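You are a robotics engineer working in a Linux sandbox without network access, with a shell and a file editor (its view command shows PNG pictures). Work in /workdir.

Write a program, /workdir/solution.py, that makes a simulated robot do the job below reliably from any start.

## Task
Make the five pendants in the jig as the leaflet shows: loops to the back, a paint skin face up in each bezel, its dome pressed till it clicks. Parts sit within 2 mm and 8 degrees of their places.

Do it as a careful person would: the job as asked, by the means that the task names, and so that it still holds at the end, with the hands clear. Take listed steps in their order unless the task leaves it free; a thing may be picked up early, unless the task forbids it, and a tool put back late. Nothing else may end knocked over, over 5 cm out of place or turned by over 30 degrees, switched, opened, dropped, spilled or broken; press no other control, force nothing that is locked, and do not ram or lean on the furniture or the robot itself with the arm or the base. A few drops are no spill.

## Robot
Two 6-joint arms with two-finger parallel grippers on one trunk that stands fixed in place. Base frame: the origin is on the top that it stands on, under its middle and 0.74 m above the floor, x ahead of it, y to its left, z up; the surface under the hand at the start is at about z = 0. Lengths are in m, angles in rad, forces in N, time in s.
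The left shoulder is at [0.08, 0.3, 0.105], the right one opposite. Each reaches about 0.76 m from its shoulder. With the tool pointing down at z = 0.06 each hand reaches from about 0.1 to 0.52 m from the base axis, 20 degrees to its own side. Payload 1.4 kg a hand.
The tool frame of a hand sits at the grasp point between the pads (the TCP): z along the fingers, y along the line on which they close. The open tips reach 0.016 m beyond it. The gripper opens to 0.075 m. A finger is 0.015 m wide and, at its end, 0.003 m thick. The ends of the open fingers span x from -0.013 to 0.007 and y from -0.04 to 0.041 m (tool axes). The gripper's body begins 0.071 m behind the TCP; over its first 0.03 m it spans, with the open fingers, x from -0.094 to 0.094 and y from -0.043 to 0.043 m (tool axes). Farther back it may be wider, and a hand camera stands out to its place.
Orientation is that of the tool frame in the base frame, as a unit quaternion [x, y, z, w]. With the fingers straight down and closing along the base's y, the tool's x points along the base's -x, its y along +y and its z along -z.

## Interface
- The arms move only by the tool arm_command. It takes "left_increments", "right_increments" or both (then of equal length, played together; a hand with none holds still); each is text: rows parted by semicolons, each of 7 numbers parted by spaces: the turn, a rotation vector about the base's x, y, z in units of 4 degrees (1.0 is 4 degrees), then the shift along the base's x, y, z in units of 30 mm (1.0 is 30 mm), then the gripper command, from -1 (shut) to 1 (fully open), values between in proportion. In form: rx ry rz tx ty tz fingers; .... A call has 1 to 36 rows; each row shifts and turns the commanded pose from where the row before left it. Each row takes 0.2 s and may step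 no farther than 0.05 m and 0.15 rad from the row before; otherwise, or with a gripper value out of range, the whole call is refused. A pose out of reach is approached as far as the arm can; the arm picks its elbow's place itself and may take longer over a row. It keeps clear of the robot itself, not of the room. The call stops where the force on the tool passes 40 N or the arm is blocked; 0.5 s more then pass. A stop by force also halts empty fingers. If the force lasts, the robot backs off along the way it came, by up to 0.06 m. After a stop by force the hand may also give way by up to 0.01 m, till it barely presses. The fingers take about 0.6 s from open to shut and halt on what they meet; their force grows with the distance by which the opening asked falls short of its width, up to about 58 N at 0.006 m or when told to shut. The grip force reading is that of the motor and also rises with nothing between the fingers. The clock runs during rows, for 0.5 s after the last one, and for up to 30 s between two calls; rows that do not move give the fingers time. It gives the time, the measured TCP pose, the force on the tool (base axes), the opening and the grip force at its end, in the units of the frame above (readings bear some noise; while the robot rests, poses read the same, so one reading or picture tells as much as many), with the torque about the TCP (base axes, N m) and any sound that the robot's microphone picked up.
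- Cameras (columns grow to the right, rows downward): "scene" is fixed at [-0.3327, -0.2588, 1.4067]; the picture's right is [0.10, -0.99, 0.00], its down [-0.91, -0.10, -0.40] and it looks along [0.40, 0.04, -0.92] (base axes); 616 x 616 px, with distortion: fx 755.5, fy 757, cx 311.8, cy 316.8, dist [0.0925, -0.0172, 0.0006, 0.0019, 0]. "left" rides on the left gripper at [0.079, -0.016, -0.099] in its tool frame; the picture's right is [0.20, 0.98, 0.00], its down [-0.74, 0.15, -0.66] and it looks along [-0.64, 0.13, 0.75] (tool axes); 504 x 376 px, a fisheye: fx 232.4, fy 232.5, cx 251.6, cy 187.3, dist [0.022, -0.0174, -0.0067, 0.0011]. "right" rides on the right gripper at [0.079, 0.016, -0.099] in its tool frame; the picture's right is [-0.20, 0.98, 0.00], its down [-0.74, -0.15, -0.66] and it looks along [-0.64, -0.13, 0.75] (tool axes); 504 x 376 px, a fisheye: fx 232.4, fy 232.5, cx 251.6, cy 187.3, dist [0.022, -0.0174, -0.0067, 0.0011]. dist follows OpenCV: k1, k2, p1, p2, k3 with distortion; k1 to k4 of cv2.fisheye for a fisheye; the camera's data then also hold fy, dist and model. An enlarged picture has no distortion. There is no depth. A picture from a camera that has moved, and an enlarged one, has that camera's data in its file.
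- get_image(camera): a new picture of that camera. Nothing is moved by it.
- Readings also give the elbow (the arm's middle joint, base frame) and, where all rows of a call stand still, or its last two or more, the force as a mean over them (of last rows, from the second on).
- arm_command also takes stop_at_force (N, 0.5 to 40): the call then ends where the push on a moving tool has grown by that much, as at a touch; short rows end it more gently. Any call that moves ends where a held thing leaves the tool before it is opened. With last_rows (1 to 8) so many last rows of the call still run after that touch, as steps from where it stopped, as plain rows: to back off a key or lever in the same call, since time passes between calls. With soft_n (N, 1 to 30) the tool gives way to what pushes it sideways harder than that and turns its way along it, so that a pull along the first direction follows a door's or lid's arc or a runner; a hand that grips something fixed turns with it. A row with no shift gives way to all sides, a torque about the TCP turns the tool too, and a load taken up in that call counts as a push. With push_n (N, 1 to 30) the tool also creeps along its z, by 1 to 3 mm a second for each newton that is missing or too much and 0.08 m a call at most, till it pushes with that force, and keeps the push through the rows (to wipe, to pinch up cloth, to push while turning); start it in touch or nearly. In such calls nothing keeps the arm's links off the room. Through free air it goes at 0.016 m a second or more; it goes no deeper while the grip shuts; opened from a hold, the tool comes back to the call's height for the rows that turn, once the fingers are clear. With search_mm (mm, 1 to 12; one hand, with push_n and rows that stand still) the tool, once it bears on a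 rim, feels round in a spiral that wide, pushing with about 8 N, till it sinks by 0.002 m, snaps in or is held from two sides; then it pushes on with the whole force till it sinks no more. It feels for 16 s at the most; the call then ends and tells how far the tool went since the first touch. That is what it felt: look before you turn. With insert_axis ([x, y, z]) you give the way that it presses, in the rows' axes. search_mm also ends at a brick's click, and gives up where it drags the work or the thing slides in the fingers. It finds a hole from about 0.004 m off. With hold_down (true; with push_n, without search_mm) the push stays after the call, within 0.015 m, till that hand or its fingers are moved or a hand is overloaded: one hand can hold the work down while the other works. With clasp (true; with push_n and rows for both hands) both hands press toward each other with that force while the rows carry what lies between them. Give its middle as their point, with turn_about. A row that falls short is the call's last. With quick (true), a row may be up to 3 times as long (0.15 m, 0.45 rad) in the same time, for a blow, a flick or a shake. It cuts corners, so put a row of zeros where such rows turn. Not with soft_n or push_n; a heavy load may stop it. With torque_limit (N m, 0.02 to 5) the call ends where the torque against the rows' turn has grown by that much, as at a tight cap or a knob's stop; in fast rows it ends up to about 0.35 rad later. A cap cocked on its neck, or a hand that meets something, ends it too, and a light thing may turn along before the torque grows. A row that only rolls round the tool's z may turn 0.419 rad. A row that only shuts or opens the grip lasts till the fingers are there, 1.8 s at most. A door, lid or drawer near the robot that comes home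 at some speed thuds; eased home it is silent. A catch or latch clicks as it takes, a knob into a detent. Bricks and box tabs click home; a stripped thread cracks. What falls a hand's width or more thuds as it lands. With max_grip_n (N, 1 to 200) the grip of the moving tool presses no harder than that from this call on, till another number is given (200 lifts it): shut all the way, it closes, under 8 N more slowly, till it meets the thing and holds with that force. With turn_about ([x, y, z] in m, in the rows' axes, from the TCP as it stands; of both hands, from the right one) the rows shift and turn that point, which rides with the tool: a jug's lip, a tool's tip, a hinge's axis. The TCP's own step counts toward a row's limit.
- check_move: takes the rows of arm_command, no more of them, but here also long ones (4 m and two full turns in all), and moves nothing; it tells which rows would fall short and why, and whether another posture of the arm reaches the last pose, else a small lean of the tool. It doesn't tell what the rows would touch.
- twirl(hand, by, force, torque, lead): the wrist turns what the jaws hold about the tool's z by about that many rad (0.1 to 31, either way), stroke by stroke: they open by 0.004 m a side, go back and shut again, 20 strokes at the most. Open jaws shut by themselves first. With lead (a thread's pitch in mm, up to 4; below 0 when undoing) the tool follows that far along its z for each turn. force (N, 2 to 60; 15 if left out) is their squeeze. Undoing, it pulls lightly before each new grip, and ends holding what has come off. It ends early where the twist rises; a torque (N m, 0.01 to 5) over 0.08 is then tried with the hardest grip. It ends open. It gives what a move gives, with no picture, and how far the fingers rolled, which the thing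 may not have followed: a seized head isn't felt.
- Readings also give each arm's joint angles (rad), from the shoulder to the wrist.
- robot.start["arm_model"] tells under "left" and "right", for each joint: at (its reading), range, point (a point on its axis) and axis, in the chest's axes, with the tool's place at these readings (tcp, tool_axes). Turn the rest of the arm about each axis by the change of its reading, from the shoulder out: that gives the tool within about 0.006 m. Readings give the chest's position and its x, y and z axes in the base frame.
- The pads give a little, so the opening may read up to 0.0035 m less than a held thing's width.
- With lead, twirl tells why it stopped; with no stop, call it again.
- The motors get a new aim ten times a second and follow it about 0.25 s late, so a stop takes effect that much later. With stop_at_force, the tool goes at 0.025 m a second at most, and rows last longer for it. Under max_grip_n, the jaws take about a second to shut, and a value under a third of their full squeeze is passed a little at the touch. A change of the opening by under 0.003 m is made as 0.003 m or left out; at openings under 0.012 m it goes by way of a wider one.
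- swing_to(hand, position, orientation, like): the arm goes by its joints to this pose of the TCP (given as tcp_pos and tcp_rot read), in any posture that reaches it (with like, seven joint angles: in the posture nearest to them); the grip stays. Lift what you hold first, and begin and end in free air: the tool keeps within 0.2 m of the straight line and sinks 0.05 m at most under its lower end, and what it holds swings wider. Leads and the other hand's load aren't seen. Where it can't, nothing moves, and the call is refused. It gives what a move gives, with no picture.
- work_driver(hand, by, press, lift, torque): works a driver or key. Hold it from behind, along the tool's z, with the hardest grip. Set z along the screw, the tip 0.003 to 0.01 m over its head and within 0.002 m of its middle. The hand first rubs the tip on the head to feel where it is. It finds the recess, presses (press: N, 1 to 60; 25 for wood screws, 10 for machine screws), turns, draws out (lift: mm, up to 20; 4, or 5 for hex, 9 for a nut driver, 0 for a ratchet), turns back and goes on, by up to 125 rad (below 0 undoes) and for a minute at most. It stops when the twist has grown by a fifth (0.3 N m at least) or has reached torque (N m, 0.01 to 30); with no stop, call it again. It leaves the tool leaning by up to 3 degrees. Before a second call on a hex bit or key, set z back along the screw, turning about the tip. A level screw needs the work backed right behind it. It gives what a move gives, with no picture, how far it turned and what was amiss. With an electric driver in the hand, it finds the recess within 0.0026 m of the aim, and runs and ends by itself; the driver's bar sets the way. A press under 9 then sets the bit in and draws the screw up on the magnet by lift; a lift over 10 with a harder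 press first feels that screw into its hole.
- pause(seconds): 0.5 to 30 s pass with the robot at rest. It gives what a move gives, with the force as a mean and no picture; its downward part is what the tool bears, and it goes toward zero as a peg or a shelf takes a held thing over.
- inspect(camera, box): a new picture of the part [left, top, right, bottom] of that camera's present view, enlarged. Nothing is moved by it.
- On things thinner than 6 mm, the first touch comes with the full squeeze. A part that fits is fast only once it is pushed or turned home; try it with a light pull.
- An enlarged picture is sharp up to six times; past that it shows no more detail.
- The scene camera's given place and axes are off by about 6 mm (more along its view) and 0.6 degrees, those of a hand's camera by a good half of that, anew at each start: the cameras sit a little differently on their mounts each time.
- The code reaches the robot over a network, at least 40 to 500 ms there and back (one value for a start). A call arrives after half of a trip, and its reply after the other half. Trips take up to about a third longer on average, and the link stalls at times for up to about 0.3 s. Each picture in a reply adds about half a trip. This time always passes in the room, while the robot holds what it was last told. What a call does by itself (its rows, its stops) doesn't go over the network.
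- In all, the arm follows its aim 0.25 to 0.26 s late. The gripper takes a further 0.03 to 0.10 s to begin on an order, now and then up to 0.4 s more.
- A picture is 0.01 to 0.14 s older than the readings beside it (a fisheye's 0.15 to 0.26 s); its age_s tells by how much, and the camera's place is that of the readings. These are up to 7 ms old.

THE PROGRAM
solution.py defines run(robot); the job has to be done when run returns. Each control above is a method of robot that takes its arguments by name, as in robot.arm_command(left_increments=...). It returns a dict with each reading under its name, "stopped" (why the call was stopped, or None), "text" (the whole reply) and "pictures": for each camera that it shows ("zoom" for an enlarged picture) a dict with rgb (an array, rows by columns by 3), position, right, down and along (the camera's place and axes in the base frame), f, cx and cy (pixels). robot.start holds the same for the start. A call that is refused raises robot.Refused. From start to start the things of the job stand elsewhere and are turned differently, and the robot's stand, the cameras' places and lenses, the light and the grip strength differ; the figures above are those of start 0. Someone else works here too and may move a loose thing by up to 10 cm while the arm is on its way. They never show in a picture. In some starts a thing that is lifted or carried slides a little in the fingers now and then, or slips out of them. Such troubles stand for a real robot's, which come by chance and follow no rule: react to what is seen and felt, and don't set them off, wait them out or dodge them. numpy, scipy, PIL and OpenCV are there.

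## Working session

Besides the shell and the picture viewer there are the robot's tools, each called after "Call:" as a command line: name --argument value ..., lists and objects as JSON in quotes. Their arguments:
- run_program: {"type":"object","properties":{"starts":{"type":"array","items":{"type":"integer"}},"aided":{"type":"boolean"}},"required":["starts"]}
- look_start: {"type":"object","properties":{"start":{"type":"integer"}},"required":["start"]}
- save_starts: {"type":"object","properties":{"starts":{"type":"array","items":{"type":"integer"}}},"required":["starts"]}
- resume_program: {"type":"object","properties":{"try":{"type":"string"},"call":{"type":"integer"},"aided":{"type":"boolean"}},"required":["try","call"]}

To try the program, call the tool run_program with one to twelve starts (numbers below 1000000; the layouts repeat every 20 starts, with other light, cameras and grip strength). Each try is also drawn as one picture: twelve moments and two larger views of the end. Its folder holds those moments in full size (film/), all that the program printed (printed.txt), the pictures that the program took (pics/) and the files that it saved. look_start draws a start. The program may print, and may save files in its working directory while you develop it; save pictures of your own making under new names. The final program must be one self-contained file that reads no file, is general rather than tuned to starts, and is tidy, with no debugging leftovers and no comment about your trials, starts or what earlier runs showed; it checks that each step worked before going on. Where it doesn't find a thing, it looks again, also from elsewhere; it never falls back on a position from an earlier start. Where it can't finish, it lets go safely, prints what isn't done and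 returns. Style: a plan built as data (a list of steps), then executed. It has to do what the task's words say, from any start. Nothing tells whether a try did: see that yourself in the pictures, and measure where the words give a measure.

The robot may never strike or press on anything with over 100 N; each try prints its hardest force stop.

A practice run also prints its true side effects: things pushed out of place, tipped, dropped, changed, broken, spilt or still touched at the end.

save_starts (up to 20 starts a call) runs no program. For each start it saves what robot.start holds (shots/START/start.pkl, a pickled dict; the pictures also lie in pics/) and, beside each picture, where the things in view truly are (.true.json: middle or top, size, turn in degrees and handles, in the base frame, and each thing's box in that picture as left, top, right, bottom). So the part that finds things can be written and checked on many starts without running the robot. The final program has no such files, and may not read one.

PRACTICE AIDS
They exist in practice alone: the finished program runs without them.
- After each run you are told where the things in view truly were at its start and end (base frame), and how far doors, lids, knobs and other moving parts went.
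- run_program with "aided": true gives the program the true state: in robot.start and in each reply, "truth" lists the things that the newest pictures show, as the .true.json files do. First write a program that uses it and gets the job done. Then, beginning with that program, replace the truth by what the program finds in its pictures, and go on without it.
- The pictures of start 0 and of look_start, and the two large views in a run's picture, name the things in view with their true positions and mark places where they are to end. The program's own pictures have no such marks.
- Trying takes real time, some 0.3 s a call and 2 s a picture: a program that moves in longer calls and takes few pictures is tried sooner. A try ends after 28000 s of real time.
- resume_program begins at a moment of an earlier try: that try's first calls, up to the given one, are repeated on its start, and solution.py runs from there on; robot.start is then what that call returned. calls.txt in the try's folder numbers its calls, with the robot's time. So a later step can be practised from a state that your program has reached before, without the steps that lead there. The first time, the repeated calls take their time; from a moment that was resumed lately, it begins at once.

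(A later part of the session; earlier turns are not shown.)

```bash
cd /workdir; cat src/d_arm.py
```

```text
# ------------------------------------------------------------------ cameras and arms

class Trouble(Exception):
    """A step cannot go on as it was planned."""


def enlarge(robot, camera, place, points):
    """An enlarged picture that just holds these points, by a camera that has this pose."""
    lens = robot.start["pictures"][camera]
    size = np.array(lens["rgb"].shape[1::-1])
    seen = apply(inv(place), points)
    angles = np.arctan2(np.linalg.norm(seen[:, :2], axis=1), seen[:, 2])
    radii = np.tan(np.minimum(angles, 1.2)) if camera == "scene" else angles
    pixels = [lens["cx"], lens["cy"]] + lens["f"] * radii[:, None] * unit(seen[:, :2])
    if camera != "scene":
        pixels = np.clip(pixels, [lens["cx"] - 165, 0], [lens["cx"] + 165, 290])
    side = int(np.clip(np.ptp(pixels, axis=0).max(), 84, size.min()))
    corner = np.clip((pixels.min(0) + pixels.max(0) - side) / 2, 0, size - side).astype(int)
    reply = robot.inspect(camera=camera, box=[*corner.tolist(), *(corner + side).tolist()])
    return Picture(reply["pictures"]["zoom"])


class Arm:
    """One arm, with what has been learnt of how it differs from its readings.

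    The joints stick, so a pose is reached well only by a move that ends with every joint
    running the same way as the last time.  lower() makes such a move and keeps the lag.
    """

    JOINTS = [0, 1, 3, 4, 5, 6]
    RUN_UP = np.array([0.03, -0.025, -0.02, 0, -0.03, 0.035])   # of the joints that a descent may leave still
    RISE = 24 * MM
    SAFE_HEIGHT = 46 * MM       # of the fingertips: above the parts, wherever they lie
    CARRY_HEIGHT = 62 * MM
    INNER_RADIUS = 0.185        # nearer to its foot, the hand may not turn freely
    WRIST = 0.2                 # behind the fingertips
    EASY_REACH = 0.39           # of the wrist
    LONGEST = 0.55              # no pose farther from its foot is worth trying
    SHOULDER = 80 * MM          # nearer to its foot, the shoulder is in the camera's way
    GRIP_FORCE = 15

    def __init__(self, robot, side):
        self.robot, self.side = robot, side
        model = robot.start["arm_model"][side]
        chest = frame(robot.start["chest axes"], robot.start["chest position"])
        self.rest = np.array(model["at"])[self.JOINTS]
        self.limits = np.array(model["range"])[self.JOINTS]
        self.pivots = apply(chest, np.array(model["point"])[self.JOINTS])
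        self.axes = unit(np.array(model["axis"])[self.JOINTS] @ chest[:3, :3].T)
        self.rest_pose = chest @ frame(model["tool_axes"], model["tcp"]) @ HAND
        self.foot = self.pivots[0, :2]
        self.inward = -np.sign(self.foot[1])        # the sense of a bearing toward the other arm
        self.lag, self.strokes = np.zeros(6), 0
        self.slant, self.lift = np.zeros(3), 0.0
        self.fingers, self.halted = 1.0, None
        self.failed = deque(maxlen=6)       # poses that it fell short of, or from which it saw nothing
        self.note(robot.start)
        self.aim = self.read
        self.mount = inv(self.read) @ Picture(robot.start["pictures"][side]).camera
        self.knows_tips = False

    def note(self, reply):
        tool = np.eye(4)
        tool[:3, :3] = Rotation.from_quat(reply[f"{self.side}_tcp_rot"]).as_matrix()
        tool[:3, 3] = reply[f"{self.side}_tcp_pos"]
        self.read = tool @ HAND
        self.opening = reply[f"{self.side}_width"]

    # Geometry

    def forward(self, joints):
        """The hand's pose at these joint angles, and how it moves with each of them."""
        chain, axes, pivots = np.eye(4), [], []
        for axis, pivot, turn in zip(self.axes, self.pivots, joints - self.rest):
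            axes.append(chain[:3, :3] @ axis)
            pivots.append(apply(chain, pivot))
            link = twist([*(axis * turn), 0, 0, 0])
            link[:3, 3] = pivot - link[:3, :3] @ pivot
            chain = chain @ link
        hand = chain @ self.rest_pose
        return hand, np.c_[axes, np.cross(axes, hand[:3, 3] - pivots)].T

    def solve(self, hand):
        """The joint angles for a pose of the hand."""
        bearing = self.bearing(hand)
        joints = np.array([bearing, 0.2, 1.8, 1.15, 1.57, wrap(bearing - yaw_of(hand) - np.pi / 2)])
        for _ in range(20):
            now, slopes = self.forward(joints)
            miss = np.r_[untwist(hand @ inv(now))[:3], (hand - now)[:3, 3]]
            step = np.linalg.solve(slopes.T @ slopes + 1e-7 * np.eye(6), slopes.T @ miss)
            joints += step / max(1, np.abs(step).max() / 0.5)
            if np.abs(step).max() < 1e-4:
                break
        return joints

    def bearing(self, place):
        return np.arctan2(*(place[:2, 3] - self.foot)[::-1])

    def radius(self, place):
        return np.linalg.norm(place[:2, 3] - self.foot)

    def strain(self, hand):
        """How uneasy a pose is: turned far, or at so long a reach that its height is poorly kept."""
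        stretch = np.linalg.norm(hand[:2, 3] + self.WRIST * hand[:2, 2] - self.foot) - self.EASY_REACH
        return abs(wrap(yaw_of(hand) + np.pi / 2)) / np.pi + 60 * max(stretch, 0)

    def station(self, bearing, radius, z):
        """The pose of a hand that points straight away from the arm's foot."""
        return pose(*(self.foot + radius * np.array([np.cos(bearing), np.sin(bearing)])), z, bearing - np.pi / 2)

    def corrected(self, place, way=1):
        """The true pose for a pose that is read or, with way -1, the other way round."""
        result = raised(place, way * self.lift)
        slant = apply(pose(yaw=self.bearing(place)), way * self.slant)
        result[:3, :3] = twist([*slant, 0, 0, 0])[:3, :3] @ place[:3, :3]
        return result

    @property
    def hand(self):
        return self.corrected(self.read)

    place = hand

    def learn(self, seen, known):
        """Corrects the readings by a thing whose turn and height are known; gives the correction."""
        before = self.hand
        truly = known @ inv(seen) @ before
        self.slant = apply(pose(yaw=-self.bearing(self.read)), untwist(truly @ inv(self.read))[:3])
        self.lift = truly[2, 3] - self.read[2, 3]
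        return self.hand @ inv(before)

    def margin(self, goal):
        """How far the joints stay from their ends at this pose; below zero where it is out of reach."""
        goal = self.corrected(goal, -1)
        joints = self.solve(goal)
        if not np.allclose(self.forward(joints)[0], goal, atol=1e-3):
            return -1.0
        return np.minimum(joints - self.limits[:, 0], self.limits[:, 1] - joints).min()

    def spans(self, goal):
        """Whether the hand can come down onto a pose with a free view, and has not failed there before."""
        return (self.radius(goal) < self.LONGEST and self.radius(goal @ self.mount) > self.SHOULDER
                and not any(apart(goal, other) < 20 * MM and turn_between(goal, other) < 5 * DEG
                            for other in self.failed)
                and all(self.margin(raised(goal, height * MM)) > least
                        for height, least in ((50, 0.0), (25, 0.05), (0, 0.09))))

    def clear(self, goals):
        """Whether the robot lets the hand go to the first of these poses and on through the rest."""
        goals = [self.corrected(goal, -1) for goal in goals]
        route = self.route(goals[0])
        route = route[::-(1 + len(route) // 20)][::-1]
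        reply = self.robot.check_move(**self.rows([self.within_limits(place) for place in route + goals]))
        short = re.search(r"fall short: row ([\d, ]+)", reply["text"])
        return not short or max(map(int, re.findall(r"\d+", short[1]))) <= len(route)

    def route(self, end):
        """Poses that lead at carrying height to above this one, round the arm's own foot."""
        def over(place, bearing=None, radius=None):
            bearing = self.bearing(place) if bearing is None else bearing
            radius = self.radius(place) if radius is None else radius
            result = pose(yaw=bearing - self.bearing(place)) @ place
            result[:2, 3] = self.foot + radius * np.array([np.cos(bearing), np.sin(bearing)])
            result[2, 3] = max(place[2, 3], self.CARRY_HEIGHT - self.lift)
            return result

        ends = [over(place, radius=max(self.radius(place), self.INNER_RADIUS)) for place in (self.aim, end)]
        turns = [untwist(pose(yaw=np.pi / 2 - self.bearing(place)) @ place)[:3] for place in ends]
        count = int(max(apart(*ends) / 0.03, np.linalg.norm(turns[1] - turns[0]) / 0.12)) + 2
        poses = [over(self.aim)]
        for share in np.linspace(0, 1, count):
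            place = pose(*((1 - share) * ends[0] + share * ends[1])[:3, 3])
            turn = twist([*((1 - share) * turns[0] + share * turns[1]), 0, 0, 0])
            place = place @ pose(yaw=self.bearing(place) - np.pi / 2) @ turn
            poses.append(over(place, radius=max(self.radius(place), self.INNER_RADIUS)))
        return poses + [over(end)]

    # Moves

    def rows(self, poses):
        tools = [place @ inv(HAND) for place in [self.aim, *poses]]
        rows = [[*untwist(after @ inv(before))[:3] / (4 * DEG), *(after - before)[:3, 3] / 0.03, self.fingers]
                for before, after in zip(tools, tools[1:])]
        return {f"{self.side}_increments": "; ".join(" ".join(f"{v:.5f}" for v in row) for row in rows)}

    def within_limits(self, place):
        """The pose, or the nearest one that leaves the wrist some room."""
        joints = self.solve(place)
        return self.forward(np.clip(joints, self.limits[:, 0] + 0.015, self.limits[:, 1] - 0.015))[0]

    def play(self, poses, **options):
        """Commands these poses, one row each unless they lie too far apart; gives the last reply."""
        steps = []
        poses = [self.within_limits(place) for place in poses]
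        for before, after in zip([self.aim, *poses], poses):
            change = untwist(inv(before) @ after)
            count = int(max(np.linalg.norm(change[:3]) / 0.14, np.linalg.norm(change[3:]) / 0.04)) + 1
            steps += [before @ twist(change * (k + 1) / count) for k in range(count)]
        for first in range(0, len(steps), 36):
            part = steps[first:first + 36]
            reply = self.robot.arm_command(**self.rows(part), **options)
            self.note(reply)
            self.halted = reply["stopped"] or ("out of reach" if "out of reach" in reply["text"] else None)
            self.aim = self.read if self.halted else part[-1]
            if self.halted:
                break
        return reply

    def move(self, poses):
        self.play(poses)
        if self.halted == "out of reach":
            self.failed.append(self.corrected(poses[-1]))
        if self.halted:
            raise Trouble(f"the {self.side} arm was halted: {self.halted}")

    def open_to(self, opening):
        """Sets the opening that the fingers take during the next move."""
        self.fingers = float(np.clip(2 * opening / FULL_OPENING - 1, -1, 1))

    def holds(self):
        """Whether a part keeps the shut fingers apart."""
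        return self.opening > 24 * MM

    def grip(self, opening=0.0):
        """Opens or shuts the fingers where the hand stands."""
        self.open_to(opening)
        self.play([self.aim] * 2, max_grip_n=self.GRIP_FORCE)

    def rise(self, height):
        self.move([raised(self.aim, height / 2)] + [raised(self.aim, height)] * 3)

    def travel(self, goal):
        goal = self.corrected(goal, -1)
        self.move(self.route(goal) + [goal] * 2)
        self.strokes = 0

    def lower(self, goal):
        """Comes straight down onto a pose, after a run-up above it."""
        far = apart(self.hand, goal) > 25 * MM or abs(yaw_of(inv(self.hand) @ goal)) > 20 * DEG
        if far:
            self.lag = np.clip(self.lag, -0.015, 0.015)
        end = self.forward(self.solve(self.corrected(goal, -1)) + self.lag)[0]
        top = self.solve(raised(end, max(self.RISE, self.SAFE_HEIGHT - goal[2, 3])))
        top[3] = min(top[3], self.limits[3, 1] - 0.02)
        run_up = [self.forward(top + share * self.RUN_UP)[0] for share in (1, 1, 0.75, 0.5, 0.3, 0.15, 0)]
        top = run_up[-1]
        if far:
            self.move(self.route(top))
        lead = [raised(self.aim, max(top[2, 3] - self.aim[2, 3], 0))] * 2
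        self.move(lead + run_up + [raised(end, height * MM) for height in (18, 12, 8, 5, 3, 1.5, 0, 0, 0)])
        lag = np.clip(self.solve(self.aim) - self.solve(self.read), -0.04, 0.04)
        self.strokes = 1 if far else self.strokes + 1
        self.lag += (lag - self.lag) * max(1 / self.strokes, 0.5)

    def push_down(self, force):
        """Pushes straight down till the force has grown by this much; gives what was heard."""
        reply = self.play([raised(self.aim, -4 * MM * row) for row in range(1, 33)], stop_at_force=force)
        heard = re.search(r"heard: (.*)", reply["text"])
        return heard[1] if heard else ""

    # The hand's camera

    def view(self, points):
        """An enlarged picture of these points, with the fingers marked as hiding what is behind."""
        picture = enlarge(self.robot, self.side, self.hand @ self.mount, points)
        picture.camera = self.hand @ self.mount
        for solid in finger_solids(self.opening):
            picture.hide(apply(self.hand, solid))
        return picture

    def find_tips(self):
        """Measures where the camera sits against the open fingers; it takes a light background."""
        picture = enlarge(self.robot, self.side, self.mount,
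                          MM * np.array([(-48, -12, 0), (48, -12, 0), (-48, 25, 20), (48, 25, 20)]))
        picture.camera = self.mount
        model = finger_model(FULL_OPENING)
        best = max((fit(picture, model, np.eye(4), spread(0.2, 0.2, 4, 4), 4 * MM, pose(x * MM, y * MM))
                    for x in (-4, 0, 4) for y in (-5, 0, 5)), key=lambda found: found.support)
        if best.support > 0.9:
            self.mount = inv(best.pose) @ self.mount
            self.knows_tips = True
```

```bash
cd /workdir; cat src/e_bench.py
```

```text
# ------------------------------------------------------------------ what is where

COLOURS = {"gold": (1, 0.76, 0.24), "copper": (1, 0.52, 0.28), "silver": (1, 1, 1), "clear": (1, 1, 1),
           "orange": (1, 0.55, 0.28), "purple": (0.63, 0.48, 1), "pink": (1, 0.35, 0.65),
           "green": (0.5, 1, 0.48), "blue": (0.38, 0.54, 1)}
COLOURLESS = ("silver", "clear")
LEVELS = (0.0, BOARD_TOP, POST_TOP)     # the jig's top is about as high as the posts
SURE, FAIR, LIKELY = 0.82, 0.64, 0.52   # shares of a part's edges that agree with a picture


def tilts(*sizes):
    """No tilt, then tilts of these many degrees toward six sides."""
    return [np.eye(4)] + [twist([size * DEG * np.cos(way), size * DEG * np.sin(way), 0, 0, 0, 0])
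                          for size in sizes for way in np.arange(6) * np.pi / 3]


def ring(place, radius):
    angles = np.arange(12) * np.pi / 6
    return place[:3, 3] + radius * np.c_[np.cos(angles), np.sin(angles), 0 * angles]


def is_dark_plate(picture, place):
    inside, outside = (picture.sample(picture.rgb, picture.project(
        apply(place, Contour(BOARD_PLATE, [(growth, 0)], step=8).rings)))[0].mean(1) for growth in (-8, 14))
    return np.percentile(inside, 70) < 0.6 * np.median(outside)


def tints(colours):
    return colours / colours.max(-1, keepdims=True)


def vivid_share(tinted):
    """How many of these tints are those of bare paint or metal."""
    return np.mean(tinted.min(1) < 0.48)


def turned_to_loop(picture, shape, place):
    """A bezel's pose, turned if the picture shows its loop elsewhere."""
    model, sigma = loop_model(shape), spread(0.1, 2, 0.2, 0.1)
    (_, start), = match(picture, model, place, 0, np.arange(0, 2 * np.pi, shape.period or 3 * DEG), 0.5 * MM)
    here, there = (fit(picture, model, guess, sigma, 1 * MM) for guess in (place, start))
    if there.count > 15 and there.support > max(0.6, here.support + 0.2):
        return place @ pose(yaw=yaw_of(inv(place) @ there.pose))
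    return place


@dataclass(eq=False)
class Fixture:
    """The jig or a board."""
    name: str
    model: Model
    plate: Shape
    z: float            # the height of its model's origin
    top: float          # the height of its plate
    detail: float       # the size of its finest features
    sure: float         # a fit with this much support needs no second thought
    place: np.ndarray = None

    def distance(self, place):
        """How far a pose lies beyond the plate's edge."""
        beyond = np.abs((inv(self.place) @ place)[:2, 3]) - MM * np.add(self.plate.core, self.plate.radius)
        return np.linalg.norm(np.maximum(beyond, 0))

    def seek(self, picture, pivot):
        """The best fit in the picture of a hand that may be higher than it reads, and tilted about a pivot."""
        camera, best = picture.camera, Fit(None, 0.0, 0)
        for height, tilt in product((0, 12 * MM, -12 * MM), tilts(3, 6)):
            error = pose(*pivot) @ raised(tilt, height) @ pose(*-pivot)
            picture.camera = error @ camera
            (_, start), = match(picture, self.model, self.place, 0.055, np.arange(-10, 11, 2) * DEG, self.detail)
            found = fit(picture, self.model, self.place, spread(3, 6, 30, 8), 3.6 * self.detail, start)
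            if found.support > best.support + 0.02 and found.count > 40:
                best = found._replace(pose=inv(error) @ found.pose)
            if best.support > self.sure:
                break
        picture.camera = camera
        return best


@dataclass(eq=False)
class Part:
    """A bezel, skin or dome.  Its pose is kept against what it is on: a fixture, an arm or its bezel."""
    kind: str
    colour: str
    pendant: Pendant
    on: object = None
    local: np.ndarray = None
    missing: bool = True
    left_at: np.ndarray = None      # where it was when it last left a hand
    done: set = field(default_factory=set)      # the actions that have been carried out on it

    @property
    def shape(self):
        return self.pendant.shape

    @property
    def name(self):
        return f"{self.colour} {self.shape.name} {self.kind}"

    @property
    def model(self):
        return part_model(self.kind, self.shape)

    @property
    def growth(self):
        return WALL if self.kind == "bezel" else 0.0

    @property
    def period(self):
        return 2 * np.pi if self.kind == "bezel" else self.shape.period

    @property
    def place(self):
        return self.on.place @ self.local

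    def set(self, place, on=None):
        self.on = on or self.on
        self.local = inv(self.on.place) @ place

    def width(self, turn):
        return self.shape.width(turn) + 2 * self.growth * MM

    def solid(self, beyond=0.0):
        return apply(self.place, hull(self.shape, self.growth + beyond, 0, HEIGHTS[self.kind]))

    def turns(self, step, most=np.pi):
        """The turns, this far apart, at which it may look different."""
        count = int(min(most, self.period / 2) / step)
        return step * np.arange(-count, count + 1)

    def spread(self, tilt, yaw, xy, z):
        return spread(tilt, yaw if self.period else 0, xy, z)


class Bench:
    """The arms, the fixtures and the parts, and the ways of looking at them."""

    def __init__(self, robot):
        self.robot = robot
        self.arms = [Arm(robot, side) for side in ("left", "right")]
        self.scene = Picture(robot.start["pictures"]["scene"]).camera
        self.jig = Fixture("jig", JIG_AND_PLATE, JIG_PLATE, JIG_TOP, JIG_TOP, 1.5 * MM, 0.78)
        self.boards = [Fixture("board", BOARD, BOARD_PLATE, 0.0, BOARD_TOP, 3 * MM, 0.97) for _ in range(2)]
        self.fixtures = [self.jig, *self.boards]
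        self.parts = ([Part("bezel", pendant.metal, pendant) for pendant in LEAFLET]
                      + [Part("skin", pendant.paint, pendant) for pendant in LEAFLET]
                      + [Part("dome", "clear", pendant) for pendant in LEAFLET])
        self.misleading = []        # (name, pose) of sightings that a closer look did not bear out

    def bezel(self, part):
        return self.parts[LEAFLET.index(part.pendant)]

    def known(self, but=None):
        """The parts whose places are known, but for one and what lies in it."""
        return [part for part in self.parts if not part.missing and but not in (part, part.on)]

    def contents(self, part):
        return [other for other in self.parts if other.on is part]

    def held(self):
        return next((part for part in self.parts if part.on in self.arms), None)

    def release(self, part, place):
        """Notes that a part has left the hand at this pose."""
        part.set(place, self.nearest_fixture(place))
        part.left_at = place

    def doubt(self, part):
        """Gives up a sighting of a part, so that it is sought elsewhere."""
        self.misleading.append((part.name, part.place))
        part.missing = True
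        part.done.clear()

    def seat(self, part):
        """Where a part is to rest in the jig."""
        if part.kind == "bezel":
            return self.jig.place @ pose(*np.multiply(part.pendant.nest, MM))
        return self.bezel(part).place @ pose(z=FLOOR + (HEIGHTS["skin"] if part.kind == "dome" else 0))

    def posts(self):
        return [(board, pose(x, y, POST_TOP)) for board in self.boards for x, y in POSTS]

    def bare_posts(self, but=None):
        """The posts near which no part is known to be."""
        return [(board, post) for board, post in self.posts()
                if all(apart(other.place, board.place @ post) > 50 * MM for other in self.known(but))]

    def floor(self, place):
        """The height of the plate or the table under a pose."""
        return max([fixture.top for fixture in self.fixtures if fixture.distance(place) == 0], default=0.0)

    def level(self, place):
        """The height at which a part would lie at this pose."""
        on_post = any(apart(board.place @ post, place) < 10 * MM for board, post in self.posts())
        return POST_TOP if on_post else self.floor(place)

    def nearest_fixture(self, place):
        return min(self.fixtures, key=lambda fixture: fixture.distance(place))

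    def obstacles(self, but):
        """Points on the edges of the plates and on the tops of the fences, the posts and the other parts."""
        return np.vstack([apply(self.jig.place, FENCE_POINTS)]
                         + [apply(levelled(fixture.place, fixture.top), hull(fixture.plate, 0, 0, 0))
                            for fixture in self.fixtures]
                         + [apply(board.place @ post, hull(POST, 0, 0, 0)) for board, post in self.posts()]
                         + [part.solid(-inset) for part in self.known(but) for inset in (0, 7)])

    # Searching

    def scene_view(self, place, radius):
        return enlarge(self.robot, "scene", self.scene, ring(levelled(place, 0), radius))

    def notice_fixture(self, picture, fixture, guess, radius):
        """Looks in one picture for a fixture within this distance of a guess."""
        guess = levelled(guess, fixture.z)
        cell, most = (2 * MM, 40) if fixture is self.jig else (4 * MM, 88)
        whole = len(fixture.model.edges(np.array([0, 0, 1.0]))[0])
        for _, start in match(picture, fixture.model, guess, radius, np.arange(-most, most + 1, 4) * DEG, cell, 4):
            if any(other is not fixture and other.place is not None and apart(other.place, start) < 0.13
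                   for other in self.fixtures):
                continue
            found = fit(picture, fixture.model, start, spread(2, 4, 10, 5), 8 * MM)
            if (found.support > 0.6 and found.support * found.count > 0.5 * whole
                    and (fixture is self.jig or is_dark_plate(picture, found.pose))):
                fixture.place = levelled(found.pose, fixture.z)
                return

    def sightings(self, picture, around, radius, levels):
        """What one picture shows near a pose: the part that fits best at each spot, and its pose."""
        candidates = []
        for model, level in product(dict.fromkeys(part.model for part in self.parts), levels):
            alike = [part for part in self.parts if part.model is model]
            guess = pose(*around[:2, 3], level, -np.pi / 2)
            for score, start in match(picture, model, guess, radius, alike[0].turns(6 * DEG), 1.0 * MM, 6):
                part = next((part for part in alike if score > 0.2 and self.stands_out(picture, part, start)), None)
                if part:
                    found = fit(picture, model, start, part.spread(3, 5, 3, 4), 2 * MM)
                    candidates.append((score * found.support, found, part))
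        best = []
        for _, found, part in sorted(candidates, key=lambda candidate: -candidate[0]):
            if found.support > LIKELY and all(apart(found.pose, place) > 25 * MM for _, place in best):
                best.append((part, found.pose))
        return best

    def notice_parts(self, picture, around, radius, levels, on_posts=False):
        """Looks in one picture for the parts that are missing."""
        eye = picture.camera[:3, 3]
        for seen, place in self.sightings(picture, around, radius, levels):
            ray = place[:3, 3] - eye
            place = pose(*(eye + ray * (self.level(place) - eye[2]) / ray[2]), yaw_of(place))
            if ((self.level(place) == POST_TOP or not on_posts)
                    and all(apart(other.place, place) > 20 * MM for other in self.known())):
                self.notice(seen, place)

    def notice_stray(self, picture, part, around, radius):
        """Looks in one picture for a part that may have fallen aslant onto other things."""
        self.mask_others(picture, part)
        guess = levelled(around, self.floor(around) + 4 * MM)
        found = self.measure(picture, part, guess, (3, 10, 5, 5), radius, turn=np.pi)
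        if found.support > FAIR:
            self.notice(part, found.pose)

    def notice(self, seen, place):
        """Takes a sighting for a missing part of that look, unless it is of a known part or has misled twice."""
        misled = sum(apart(at, place) < 15 * MM for name, at in self.misleading if name == seen.name)
        known = any(apart(other.place, place) < 30 * MM for other in self.known() if other.name == seen.name)
        part = next((part for part in [seen, *self.parts] if part.missing and part.name == seen.name), None)
        if part and misled < 2 and not known and any(arm.radius(place) < arm.LONGEST for arm in self.arms):
            part.set(place, self.nearest_fixture(place))
            part.missing = False

    def face(self, part, place):
        """Points spread over what shows of a part's top."""
        height = HEIGHTS["skin"] if part.kind == "skin" else 5 * MM
        return apply(place, np.vstack([hull(part.shape, -inset, height, height) for inset in (3, 6, 9)]))

    def has_colour(self, picture, part, place):
        """Whether a part's top shows its colour; a sheen may grey half of a skin."""
        def agree(colours):
            misses = {name: np.linalg.norm(tints(np.median(colours, 0)) - tint) for name, tint in COLOURS.items()}
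            return misses[part.colour] < min(0.35, min(misses.values()) + 0.1)

        colours = picture.colours(self.face(part, place))
        if colours is None:
            return False
        deepest = colours[np.argsort(tints(colours).min(1))[:int(0.4 * len(colours))]]
        return agree(colours) or part.kind == "skin" and agree(deepest)

    def may_be(self, picture, part, place):
        """Whether the colours at a pose allow for a part; what lies under a dome shows, but pale."""
        if part.kind != "dome":
            return self.has_colour(picture, part, place)
        colours = picture.colours(self.face(part, place))
        return colours is not None and vivid_share(tints(colours)) < 0.25

    def stands_out(self, picture, part, place):
        """Whether a part would look like this; on a dark board, brightness tells silver from glass."""
        around = picture.colours(apply(place, hull(part.shape, 9, 0, 0)))
        if around is None or not self.has_colour(picture, part, place):
            return False
        contrast = np.median(picture.colours(self.face(part, place)).mean(1)) / np.median(around.mean(1))
        if np.median(around) > 0.45 or part.colour not in COLOURLESS:
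            return True
        return 1.1 < contrast < 3 if part.colour == "clear" else contrast > 1.6

    # Measuring

    def mask(self, picture, parts):
        for part in parts:
            picture.hide(part.solid(0.3), margin=2)

    def mask_others(self, picture, part):
        """Hides what would pass for a stray part: other parts, but of those it may lie on only the edges."""
        others = self.known(part)
        self.mask(picture, [other for other in others if other.kind == "dome" or self.jig.distance(other.place) > 0])
        bezels = [(other.model, other.place) for other in others if other.kind == "bezel"]
        for model, place in [(JIG, self.jig.place), *bezels]:
            radius = int(0.9 * MM / picture.pixel_size(place[:3, 3])) + 1
            for pixel in seen_edges(picture, model, place)[1]:
                cv2.circle(picture.hidden, pixel.round().astype(int).tolist(), radius, 1, -1)

    def settle_on(self, arm, fixture, picture, found):
        """Takes over a fit of a fixture: for the arm's corrections, the fixture and the picture."""
        change = arm.learn(found.pose, fixture.place)
        fixture.place = levelled(change @ found.pose, fixture.z)
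        picture.camera = change @ picture.camera

    def register(self, arm, fixture):
        """Measures the hand against a fixture that may be some way off; tells whether it was seen."""
        picture = arm.view(apply(fixture.place, hull(fixture.plate, 30, 0, 0)))
        self.mask(picture, [part for part in self.known() if part.on is arm])
        found = fixture.seek(picture, arm.hand[:3, 3])
        if found.support > 0.6:
            self.settle_on(arm, fixture, picture, found)
        return found.support > 0.6

    def view_nest(self, arm, part):
        """A picture of a part's nest; the hand is measured against the fences in it."""
        picture = arm.view(ring(self.seat(self.bezel(part)), 52 * MM))
        bare = picture.hidden.copy()
        self.mask(picture, self.known())
        found = fit(picture, JIG, self.jig.place, spread(1, 2, 5, 3), 3 * MM)
        if found.support < 0.75:
            (_, start), = match(picture, JIG, self.jig.place, 10 * MM, np.arange(-2, 3) * DEG, 1.0 * MM)
            found = max(found, fit(picture, JIG, self.jig.place, spread(1, 2, 5, 3), 3 * MM, start),
                        key=lambda tried: tried.support)
        if found.support < 0.55 or found.count < 25:
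            raise Trouble(f"the {arm.side} hand cannot make out the nest")
        self.settle_on(arm, self.jig, picture, found)
        picture.hidden = bare
        return picture

    def measure(self, picture, part, guess, sigma, radius, levels=(), turn=20 * DEG):
        """The best fit of a part within this distance and turn of a guess.

        sigma says how far off it is expected to be.  Where the picture does not bear that out,
        the part is also tried aslant and at these other levels.  In a wide search its colour has to agree.
        """
        model = part.model
        by_colour = radius > 10 * MM and not part.done and not self.contents(part)

        def upright():
            yield fit(picture, model, guess, part.spread(*sigma), min(radius, 2 * MM))
            for _, start in match(picture, model, guess, radius, part.turns(3 * DEG, turn), 0.6 * MM):
                yield fit(picture, model, start, part.spread(*sigma), 1.5 * MM)
            if part.on in self.arms:
                yield fit(picture, model, raised(guess, -2.5 * MM), part.spread(*sigma), 2 * MM)

        def aslant():
            turns = part.turns(6 * DEG, turn + 12 * DEG)
            for tilt, base in product(tilts(11, 23), [guess] + [levelled(guess, z) for z in levels]):
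                for _, start in match(picture, model, base @ tilt, radius + 3 * MM, turns, 0.9 * MM,
                                      1 + int(radius / (30 * MM))):
                    yield fit(picture, model, start, part.spread(8, 8, 5, 5), 3 * MM)

        def best_of(fits):
            best = Fit(guess, 0.0, 0)
            for found in fits:
                if (found.support > best.support + 0.03 and found.support * found.count > 40
                        and (not by_colour or self.may_be(picture, part, found.pose))):
                    best = found
                if best.support > SURE:
                    break
            return best

        best = best_of(upright())
        if best.support < FAIR:
            other = best_of(aslant())
            best = other if other.support > max(best.support + 0.12, FAIR) else best
        if best.support > LIKELY and part.kind == "bezel":
            best = best._replace(pose=turned_to_loop(picture, part.shape, best.pose))
        return best

    def locate(self, picture, part, *bounds, **options):
        """Measures a part near its last pose; tells whether it is there."""
        found = self.measure(picture, part, part.place, *bounds, **options)
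        if found.support > LIKELY:
            part.set(found.pose)
        return found.support > LIKELY

    def band(self, picture, bezel, rings, side=0):
        """The tints on rings in a bezel, all round or on its near (1) or far (-1) side; None if hidden."""
        toward = side * apply(inv(bezel.place), picture.camera[:3, 3])[:2] if side else None
        points = Contour(bezel.shape, rings, toward=toward, cone=0.5).rings.reshape(-1, 3)
        colours = picture.colours(apply(bezel.place, points))
        if colours is None:
            raise Trouble(f"the {bezel.name} is hidden")
        return tints(colours)

    def is_glazed(self, picture, bezel):
        """Whether all of a bezel's opening looks pale, as it does under a dome."""
        return vivid_share(self.band(picture, bezel, [(-inset, RIM / MM) for inset in (1, 2, 4, 7, 11)])) < 0.06

    def lies_flat(self, picture, skin):
        """Whether a skin's paint covers its bezel's floor up to the far wall, and none of the rim."""
        bezel = self.bezel(skin)
        paint = np.median(self.band(picture, bezel, [(-inset, RIM / MM) for inset in (5, 8, 11)]), 0)
        metal = np.array(COLOURS[bezel.colour])
        floor, rim = (np.mean((band - (paint + metal) / 2) @ (paint - metal) > 0)
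                      for band in (self.band(picture, bezel, [(-1.6, (FLOOR + HEIGHTS["skin"]) / MM)], -1),
                                   self.band(picture, bezel, [(1.6, RIM / MM)])))
        return np.linalg.norm(paint - COLOURS[skin.colour]) < 0.4 and floor > 0.8 and rim < 0.08
```

```bash
cd /workdir; sed -n 1,290p src/f_work.py
```

```text
# ------------------------------------------------------------------ getting about

HOVER = 25 * MM
ROOM = 10 * MM      # between the hand and the robot itself, as a rule


def leaning(degrees):
    """A lean of the hand about the line on which it closes; above zero its body goes away from the camera."""
    return twist([-degrees * DEG, 0, 0, 0, 0, 0])


def within(hand, goal, across, height):
    """Whether the hand is at a goal; the limits also hold for the rim of a part between its fingers."""
    miss = untwist(inv(goal) @ hand)
    shift = (hand - goal)[:3, 3]
    return (np.linalg.norm(shift[:2]) < across and abs(miss[2]) * 20 * MM < across
            and abs(shift[2]) < height and np.linalg.norm(miss[:2]) * 20 * MM < height)


class Scout(Bench):
    """Moves the arms, one at a time, and finds things."""

    def __init__(self, robot):
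        super().__init__(robot)
        self.away = set(self.arms)      # the arms that are not parked
        self.reach = {}
        self.failed_searches = Counter()

    def park(self, arm):
        if arm in self.away:
            arm.open_to(FULL_OPENING)
            arm.travel(arm.station(0, 0.22, 0.12))
            self.away.remove(arm)

    def make_room(self, arm):
        for other in self.arms:
            if other is not arm:
                self.park(other)

    def use(self, arm):
        """Gets an arm ready for work: the other one is parked, and its camera knows the fingertips."""
        self.make_room(arm)
        self.away.add(arm)
        for bearing, radius, z in ((0, 0.22, 0.12), (0, 0.3, 0.09), (40, 0.3, 0.09), (20, 0.2, 0.07),
                                   (55, 0.2, 0.07), (-20, 0.28, 0.12), (60, 0.3, 0.14)):
            if not arm.knows_tips:
                arm.open_to(FULL_OPENING)
                arm.travel(arm.station(arm.inward * bearing * DEG, radius, z))
                arm.find_tips()
        if not arm.knows_tips:
            raise Trouble(f"the {arm.side} camera cannot make out its fingertips")

    def reaches(self, arm, hand, room=ROOM):
        """Whether an arm can work at a pose, with this much room to spare."""
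        key = arm, room, (hand.round(4) + 0).tobytes()
        if key not in self.reach:
            self.reach[key] = arm.spans(hand) and self.has_room(arm, hand, room)
        return self.reach[key]

    def has_room(self, arm, hand, room):
        """Near its foot, the mast or the other arm, the robot is asked whether the hand is clear of it."""
        across = arm.inward * hand[1, 3] > 0.05
        if min(arm.radius(hand), np.linalg.norm(hand[:2, 3])) > 0.2 and not across:
            return True
        self.make_room(arm)
        tighter = pose(*(room * unit(arm.foot - hand[:2, 3]) * (-1 if across else 1)), -3 * MM) @ hand
        return arm.clear([raised(hand, HOVER + arm.RISE)]
                         + [tighter @ pose(yaw=side * room / 0.12) for side in (1, -1)])

    def steer(self, arm, goal, look, across, height, easing=0.15):
        """Lowers the hand onto goal() and looks, again and again, till it is truly there."""
        for attempt in range(9):
            arm.lower(goal())
            look()
            slack = 1 + easing * max(attempt - 2, 0)
            if within(arm.hand, goal(), slack * across, slack * height):
                return
        raise Trouble(f"the {arm.side} hand does not settle where it should")

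    def lookouts(self):
        """Moves the hands from one high view to the next; gives each arm as it arrives."""
        for bearing, radius in ((0, 0.22), (50, 0.22), (-50, 0.24), (25, 0.3), (-80, 0.26), (60, 0.33)):
            for arm in self.arms[::-1]:
                goal = arm.station(arm.inward * bearing * DEG, radius, 0.12)
                work_there = any(fixture.place is not None and apart(fixture.place, goal) < 0.3
                                 for fixture in self.fixtures)
                if bearing >= 0 or work_there:
                    self.make_room(arm)
                    self.away.add(arm)
                    arm.travel(goal)
                    yield arm

    def survey(self):
        """Finds the jig, the boards and the parts; the hands look where the scene camera cannot."""
        def unseen():
            return [fixture for fixture in self.fixtures if fixture.place is None]

        def notice(picture, x, y):
            for fixture in unseen():
                self.notice_fixture(picture, fixture, pose(x, y, 0, -np.pi / 2), 0.2)

        self.make_room(None)
        lookouts = self.lookouts()
        while unseen():
            for y in (-0.42, -0.14, 0.14, 0.42):
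                if unseen():
                    notice(self.scene_view(pose(0.23, y), 0.33), 0.23, y)
            if unseen():
                arm = next(lookouts, None)
                if arm is None:
                    raise Trouble(f"the {unseen()[0].name} is nowhere to be seen")
                notice(arm.view(ring(levelled(arm.hand, 0), 0.3)), *arm.hand[:2, 3])
        for board in self.boards:
            self.notice_parts(self.scene_view(board.place, 0.17), board.place, 0.13, [POST_TOP], on_posts=True)
        for spot in self.bare_spots():
            if len(self.known()) < len(self.parts):
                self.look_over(spot)

    def bare_spots(self):
        """The middles of those halves of the boards that have bare posts, the barest first."""
        halves = Counter((board, np.sign(post[0, 3])) for board, post in self.bare_posts())
        return [board.place @ pose(70 * MM * side) for (board, side), _ in halves.most_common()]

    def look_over(self, spot, stray=None):
        """Looks for missing parts round a spot with the hand that is nearer to it."""
        arm = min(self.arms, key=lambda arm: arm.radius(spot) + 0.05 * (arm not in self.away))
        self.use(arm)
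        arm.open_to(FULL_OPENING)
        bearing, radius = np.clip(arm.bearing(spot), -1.4, 1.4), np.clip(arm.radius(spot) + 0.03, 0.2, 0.35)
        arm.travel(arm.station(bearing, radius, 0.1))
        fixture = self.nearest_fixture(spot)
        if fixture.distance(spot) < 40 * MM and not self.register(arm, fixture):
            self.notice_fixture(arm.view(ring(levelled(spot, 0), 0.3)), fixture, fixture.place, 0.12)
            self.register(arm, fixture)
        picture = arm.view(ring(levelled(spot, 0), 0.13))
        self.notice_parts(picture, spot, 0.1, [POST_TOP, BOARD_TOP / 2], on_posts=stray is None)
        if stray and stray.missing:
            self.notice_stray(picture, stray, spot, 0.085)

    def look_from_scene(self, spot):
        self.make_room(None)
        fixture = self.nearest_fixture(spot)
        self.notice_fixture(self.scene_view(fixture.place, 0.28), fixture, fixture.place, 0.12)
        self.notice_parts(self.scene_view(spot, 0.16), spot, 0.11, [BOARD_TOP])

    def search(self, part):
        """Looks for a missing part, where it is likely and then all over; it yields at each sighting."""
        likely = self.bare_spots()
        if part.left_at is not None:
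            likely = [pose(y=y * MM) @ part.left_at for y in (0, 50, -50)]
        elif part.on is not None:
            likely.sort(key=lambda spot: apart(spot, part.place))
        ys = [fixture.place[1, 3] for fixture in self.fixtures]
        all_over = [pose(x, y) for x in (0.13, 0.3) for y in np.arange(min(ys) - 0.15, max(ys) + 0.24, 0.16)]
        all_over.sort(key=lambda spot: apart(spot, likely[0]) if likely else 0)
        by_hand, from_scene = partial(self.look_over, stray=part), self.look_from_scene
        if self.failed_searches[part] < 2:
            for look, spots in ((by_hand, likely), (from_scene, all_over), (by_hand, all_over)):
                for spot in spots:
                    look(spot)
                    if not part.missing:
                        yield
        self.failed_searches[part] += 1
        self.misleading.clear()
        raise Trouble(f"the {part.name} is nowhere to be seen")


# ------------------------------------------------------------------ handling the parts

# For each kind, in metres.  tips, highest: how far above its underside the fingertips take it, as a rule
# and at the most.  barrier: how far above its seat the fence or rim round it ends.  drop: how far above
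# its seat it is let go at the least.  across: how well it has to be centred for that.
Handling = namedtuple("Handling", "tips highest barrier drop across")
HANDLING = {"bezel": Handling(4.5 * MM, 7.0 * MM, FENCE_HEIGHT, 1.7 * MM, 0.7 * MM),
            "skin": Handling(0.6 * MM, 1.7 * MM, RIM - FLOOR, 1.5 * MM, 0.9 * MM),
            "dome": Handling(4.0 * MM, 5.5 * MM, RIM - FLOOR - HEIGHTS["skin"], 4.5 * MM, 0.9 * MM)}

# turn and lean: of the hand against the part.  spare: between an open finger and the part.
# hand: its pose in the part's frame.  cost: how awkward the grip is.
Grip = namedtuple("Grip", "turn lean spare hand cost")
LEANS = (0, -6, 8, -12, 16, -18, 24)
SPARES = (7 * MM, 3.5 * MM)
NEAT, AWKWARD, BLOCKED = 1.7, 4.2, 8.0      # costs; only a neat grip will do for seating a part

# How a part is carried.  spin is its turn against where it is to rest: on a post of a board or,
# where post is None, in its seat.
Carry = namedtuple("Carry", "arm grip spin fixture post")


def tip_corners(hand, opening):
    return apply(hand, [(x * opening / 2, y * TIP_HALF_WIDTH, 0) for x in (-1, 1) for y in (-1, 1)])


class Worker(Scout):
    """Carries out the steps."""

    def __init__(self, robot):
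        super().__init__(robot)
        self.carry = None

    # Choosing how to carry

    def grip_on(self, part, place, obstacles, turn, lean, spare):
        """A grip on a part, raised as far as it may be to keep the fingers off what stands round it."""
        handling, width = HANDLING[part.kind], part.width(turn)
        hand = pose(z=handling.tips, yaw=turn) @ leaning(lean)
        x, y, z = apply(inv(place @ hand), obstacles).T
        above = np.maximum(z, 0)
        in_the_way = ((np.abs(x) > width / 2 - 2 * MM) & (np.abs(x) < width / 2 + spare + 5 * MM + 0.2 * above)
                      & (y > -7.5 * MM) & (y < 7.5 * MM + 0.87 * above))
        lift = max([0, *(z[in_the_way] + 0.8 * MM)]
                   + [self.floor(pose(*corner)) - corner[2] - 1.0 * MM
                      for corner in tip_corners(place @ hand, width + 2 * spare)])
        excess = max(handling.tips + lift - handling.highest, 0)
        skew = 0 if part.shape is ROUND else round(abs(wrap(turn, np.pi / 2)), 3)
        cost = (abs(lean) / (8 if part.kind == "skin" else 10) + 2 * (spare < SPARES[0])
                + (2 + skew / 2 if skew else 0) + (BLOCKED + 2 * excess / MM if excess else 0))
        return Grip(turn, lean, spare, raised(hand, lift - excess), cost)

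    def grips(self, part, place):
        turns = np.arange(0, 360, 15) * DEG
        if part.kind == "bezel":        # the fingers keep off the loop
            turns = turns[np.abs(np.cos(turns)) > 0.7]
        obstacles = self.obstacles(part)
        obstacles = obstacles[np.linalg.norm(obstacles - place[:3, 3], axis=1) < 60 * MM]
        return [self.grip_on(part, place, obstacles, *style) for style in product(turns, LEANS, SPARES)]

    def way(self, part, start, end, grips, most=NEAT, room=ROOM):
        """The best arm, grip of at most this cost and spin that take a part between two poses, or None."""
        arms = [arm for arm in self.arms if max(arm.radius(start), arm.radius(end)) < arm.LONGEST]
        ends = {spin: end @ pose(yaw=spin) for spin in np.arange(0, 2 * np.pi - DEG, part.period or 15 * DEG)}
        options = []
        for arm, grip in product(arms, [grip for grip in grips if grip.cost <= most]):
            cost = (grip.cost + arm.strain(start @ grip.hand) + 0.3 * (arm not in self.away)
                    + 0.3 * abs(np.sin(grip.turn)) * (part.kind == "bezel"))
            options += [(cost + arm.strain(ends[spin] @ grip.hand), arm, grip, spin) for spin in ends]
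        for _, arm, grip, spin in sorted(options, key=lambda option: option[0]):
            if all(self.reaches(arm, place @ grip.hand, room) for place in (start, ends[spin])):
                return arm, grip, spin
        return None

    def choose(self, part):
        """How to carry a part: straight to its seat if that can be done, else to an empty post, or None."""
        self.reach.clear()
        seat, grips = self.seat(part), self.grips(part, part.place)
        if way := self.way(part, part.place, seat, grips):
            return Carry(*way, self.jig, None)
        empty = sorted(self.bare_posts(), key=lambda spot: apart(spot[0].place @ spot[1], seat))
        demands = ((0, ROOM), (NEAT, ROOM), (AWKWARD, ROOM), (BLOCKED, ROOM / 3), (np.inf, ROOM / 3))
        for demand, turn, (board, post) in product(demands, (0, 75, -75) if part.period else (0,), empty):
            post = post @ pose(yaw=turn * DEG - np.pi / 2 - yaw_of(board.place))
            there = board.place @ post
            if way := self.way(part, part.place, there, grips, *demand):
                if self.way(part, there, seat, self.grips(part, there)):
                    return Carry(*way, board, post)
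        return None

    def stance(self, place, turns):
        """An arm that can work at a pose with one of these turns, and the hand's pose against it."""
        self.reach.clear()
        arms = sorted(self.arms, key=lambda arm: arm not in self.away)
        for lean, arm, turn in product(LEANS[:4], arms, turns):
            hand = pose(yaw=turn * DEG) @ leaning(lean)
            if self.reaches(arm, place @ hand):
                self.use(arm)
                return arm, hand
        raise Trouble("no arm reaches the nest")

    # Picking

    def sight(self, arm, part, sigma, radius, levels=()):
        """Measures a part that lies under the hand; where it does not show, that pose is not tried again."""
        picture = arm.view(part.solid(radius / MM + 3))
        if part.kind == "dome" and part.on is self.jig:
            self.mask_others(picture, part)
        seen = self.locate(picture, part, sigma, radius, levels)
        if not seen:
            arm.failed.append(arm.hand)
        return seen

    def approach(self, part):
        """Brings the open hand over a part and measures it afresh; tells whether it is there."""
        arm, grip = self.carry[:2]
        self.use(arm)
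        arm.open_to(part.width(grip.turn) + 2 * SPARES[0])
        goal = part.place @ grip.hand
        arm.lower(raised(goal, max(HOVER, arm.SAFE_HEIGHT - goal[2, 3])))
        fixture = self.nearest_fixture(part.place)
```

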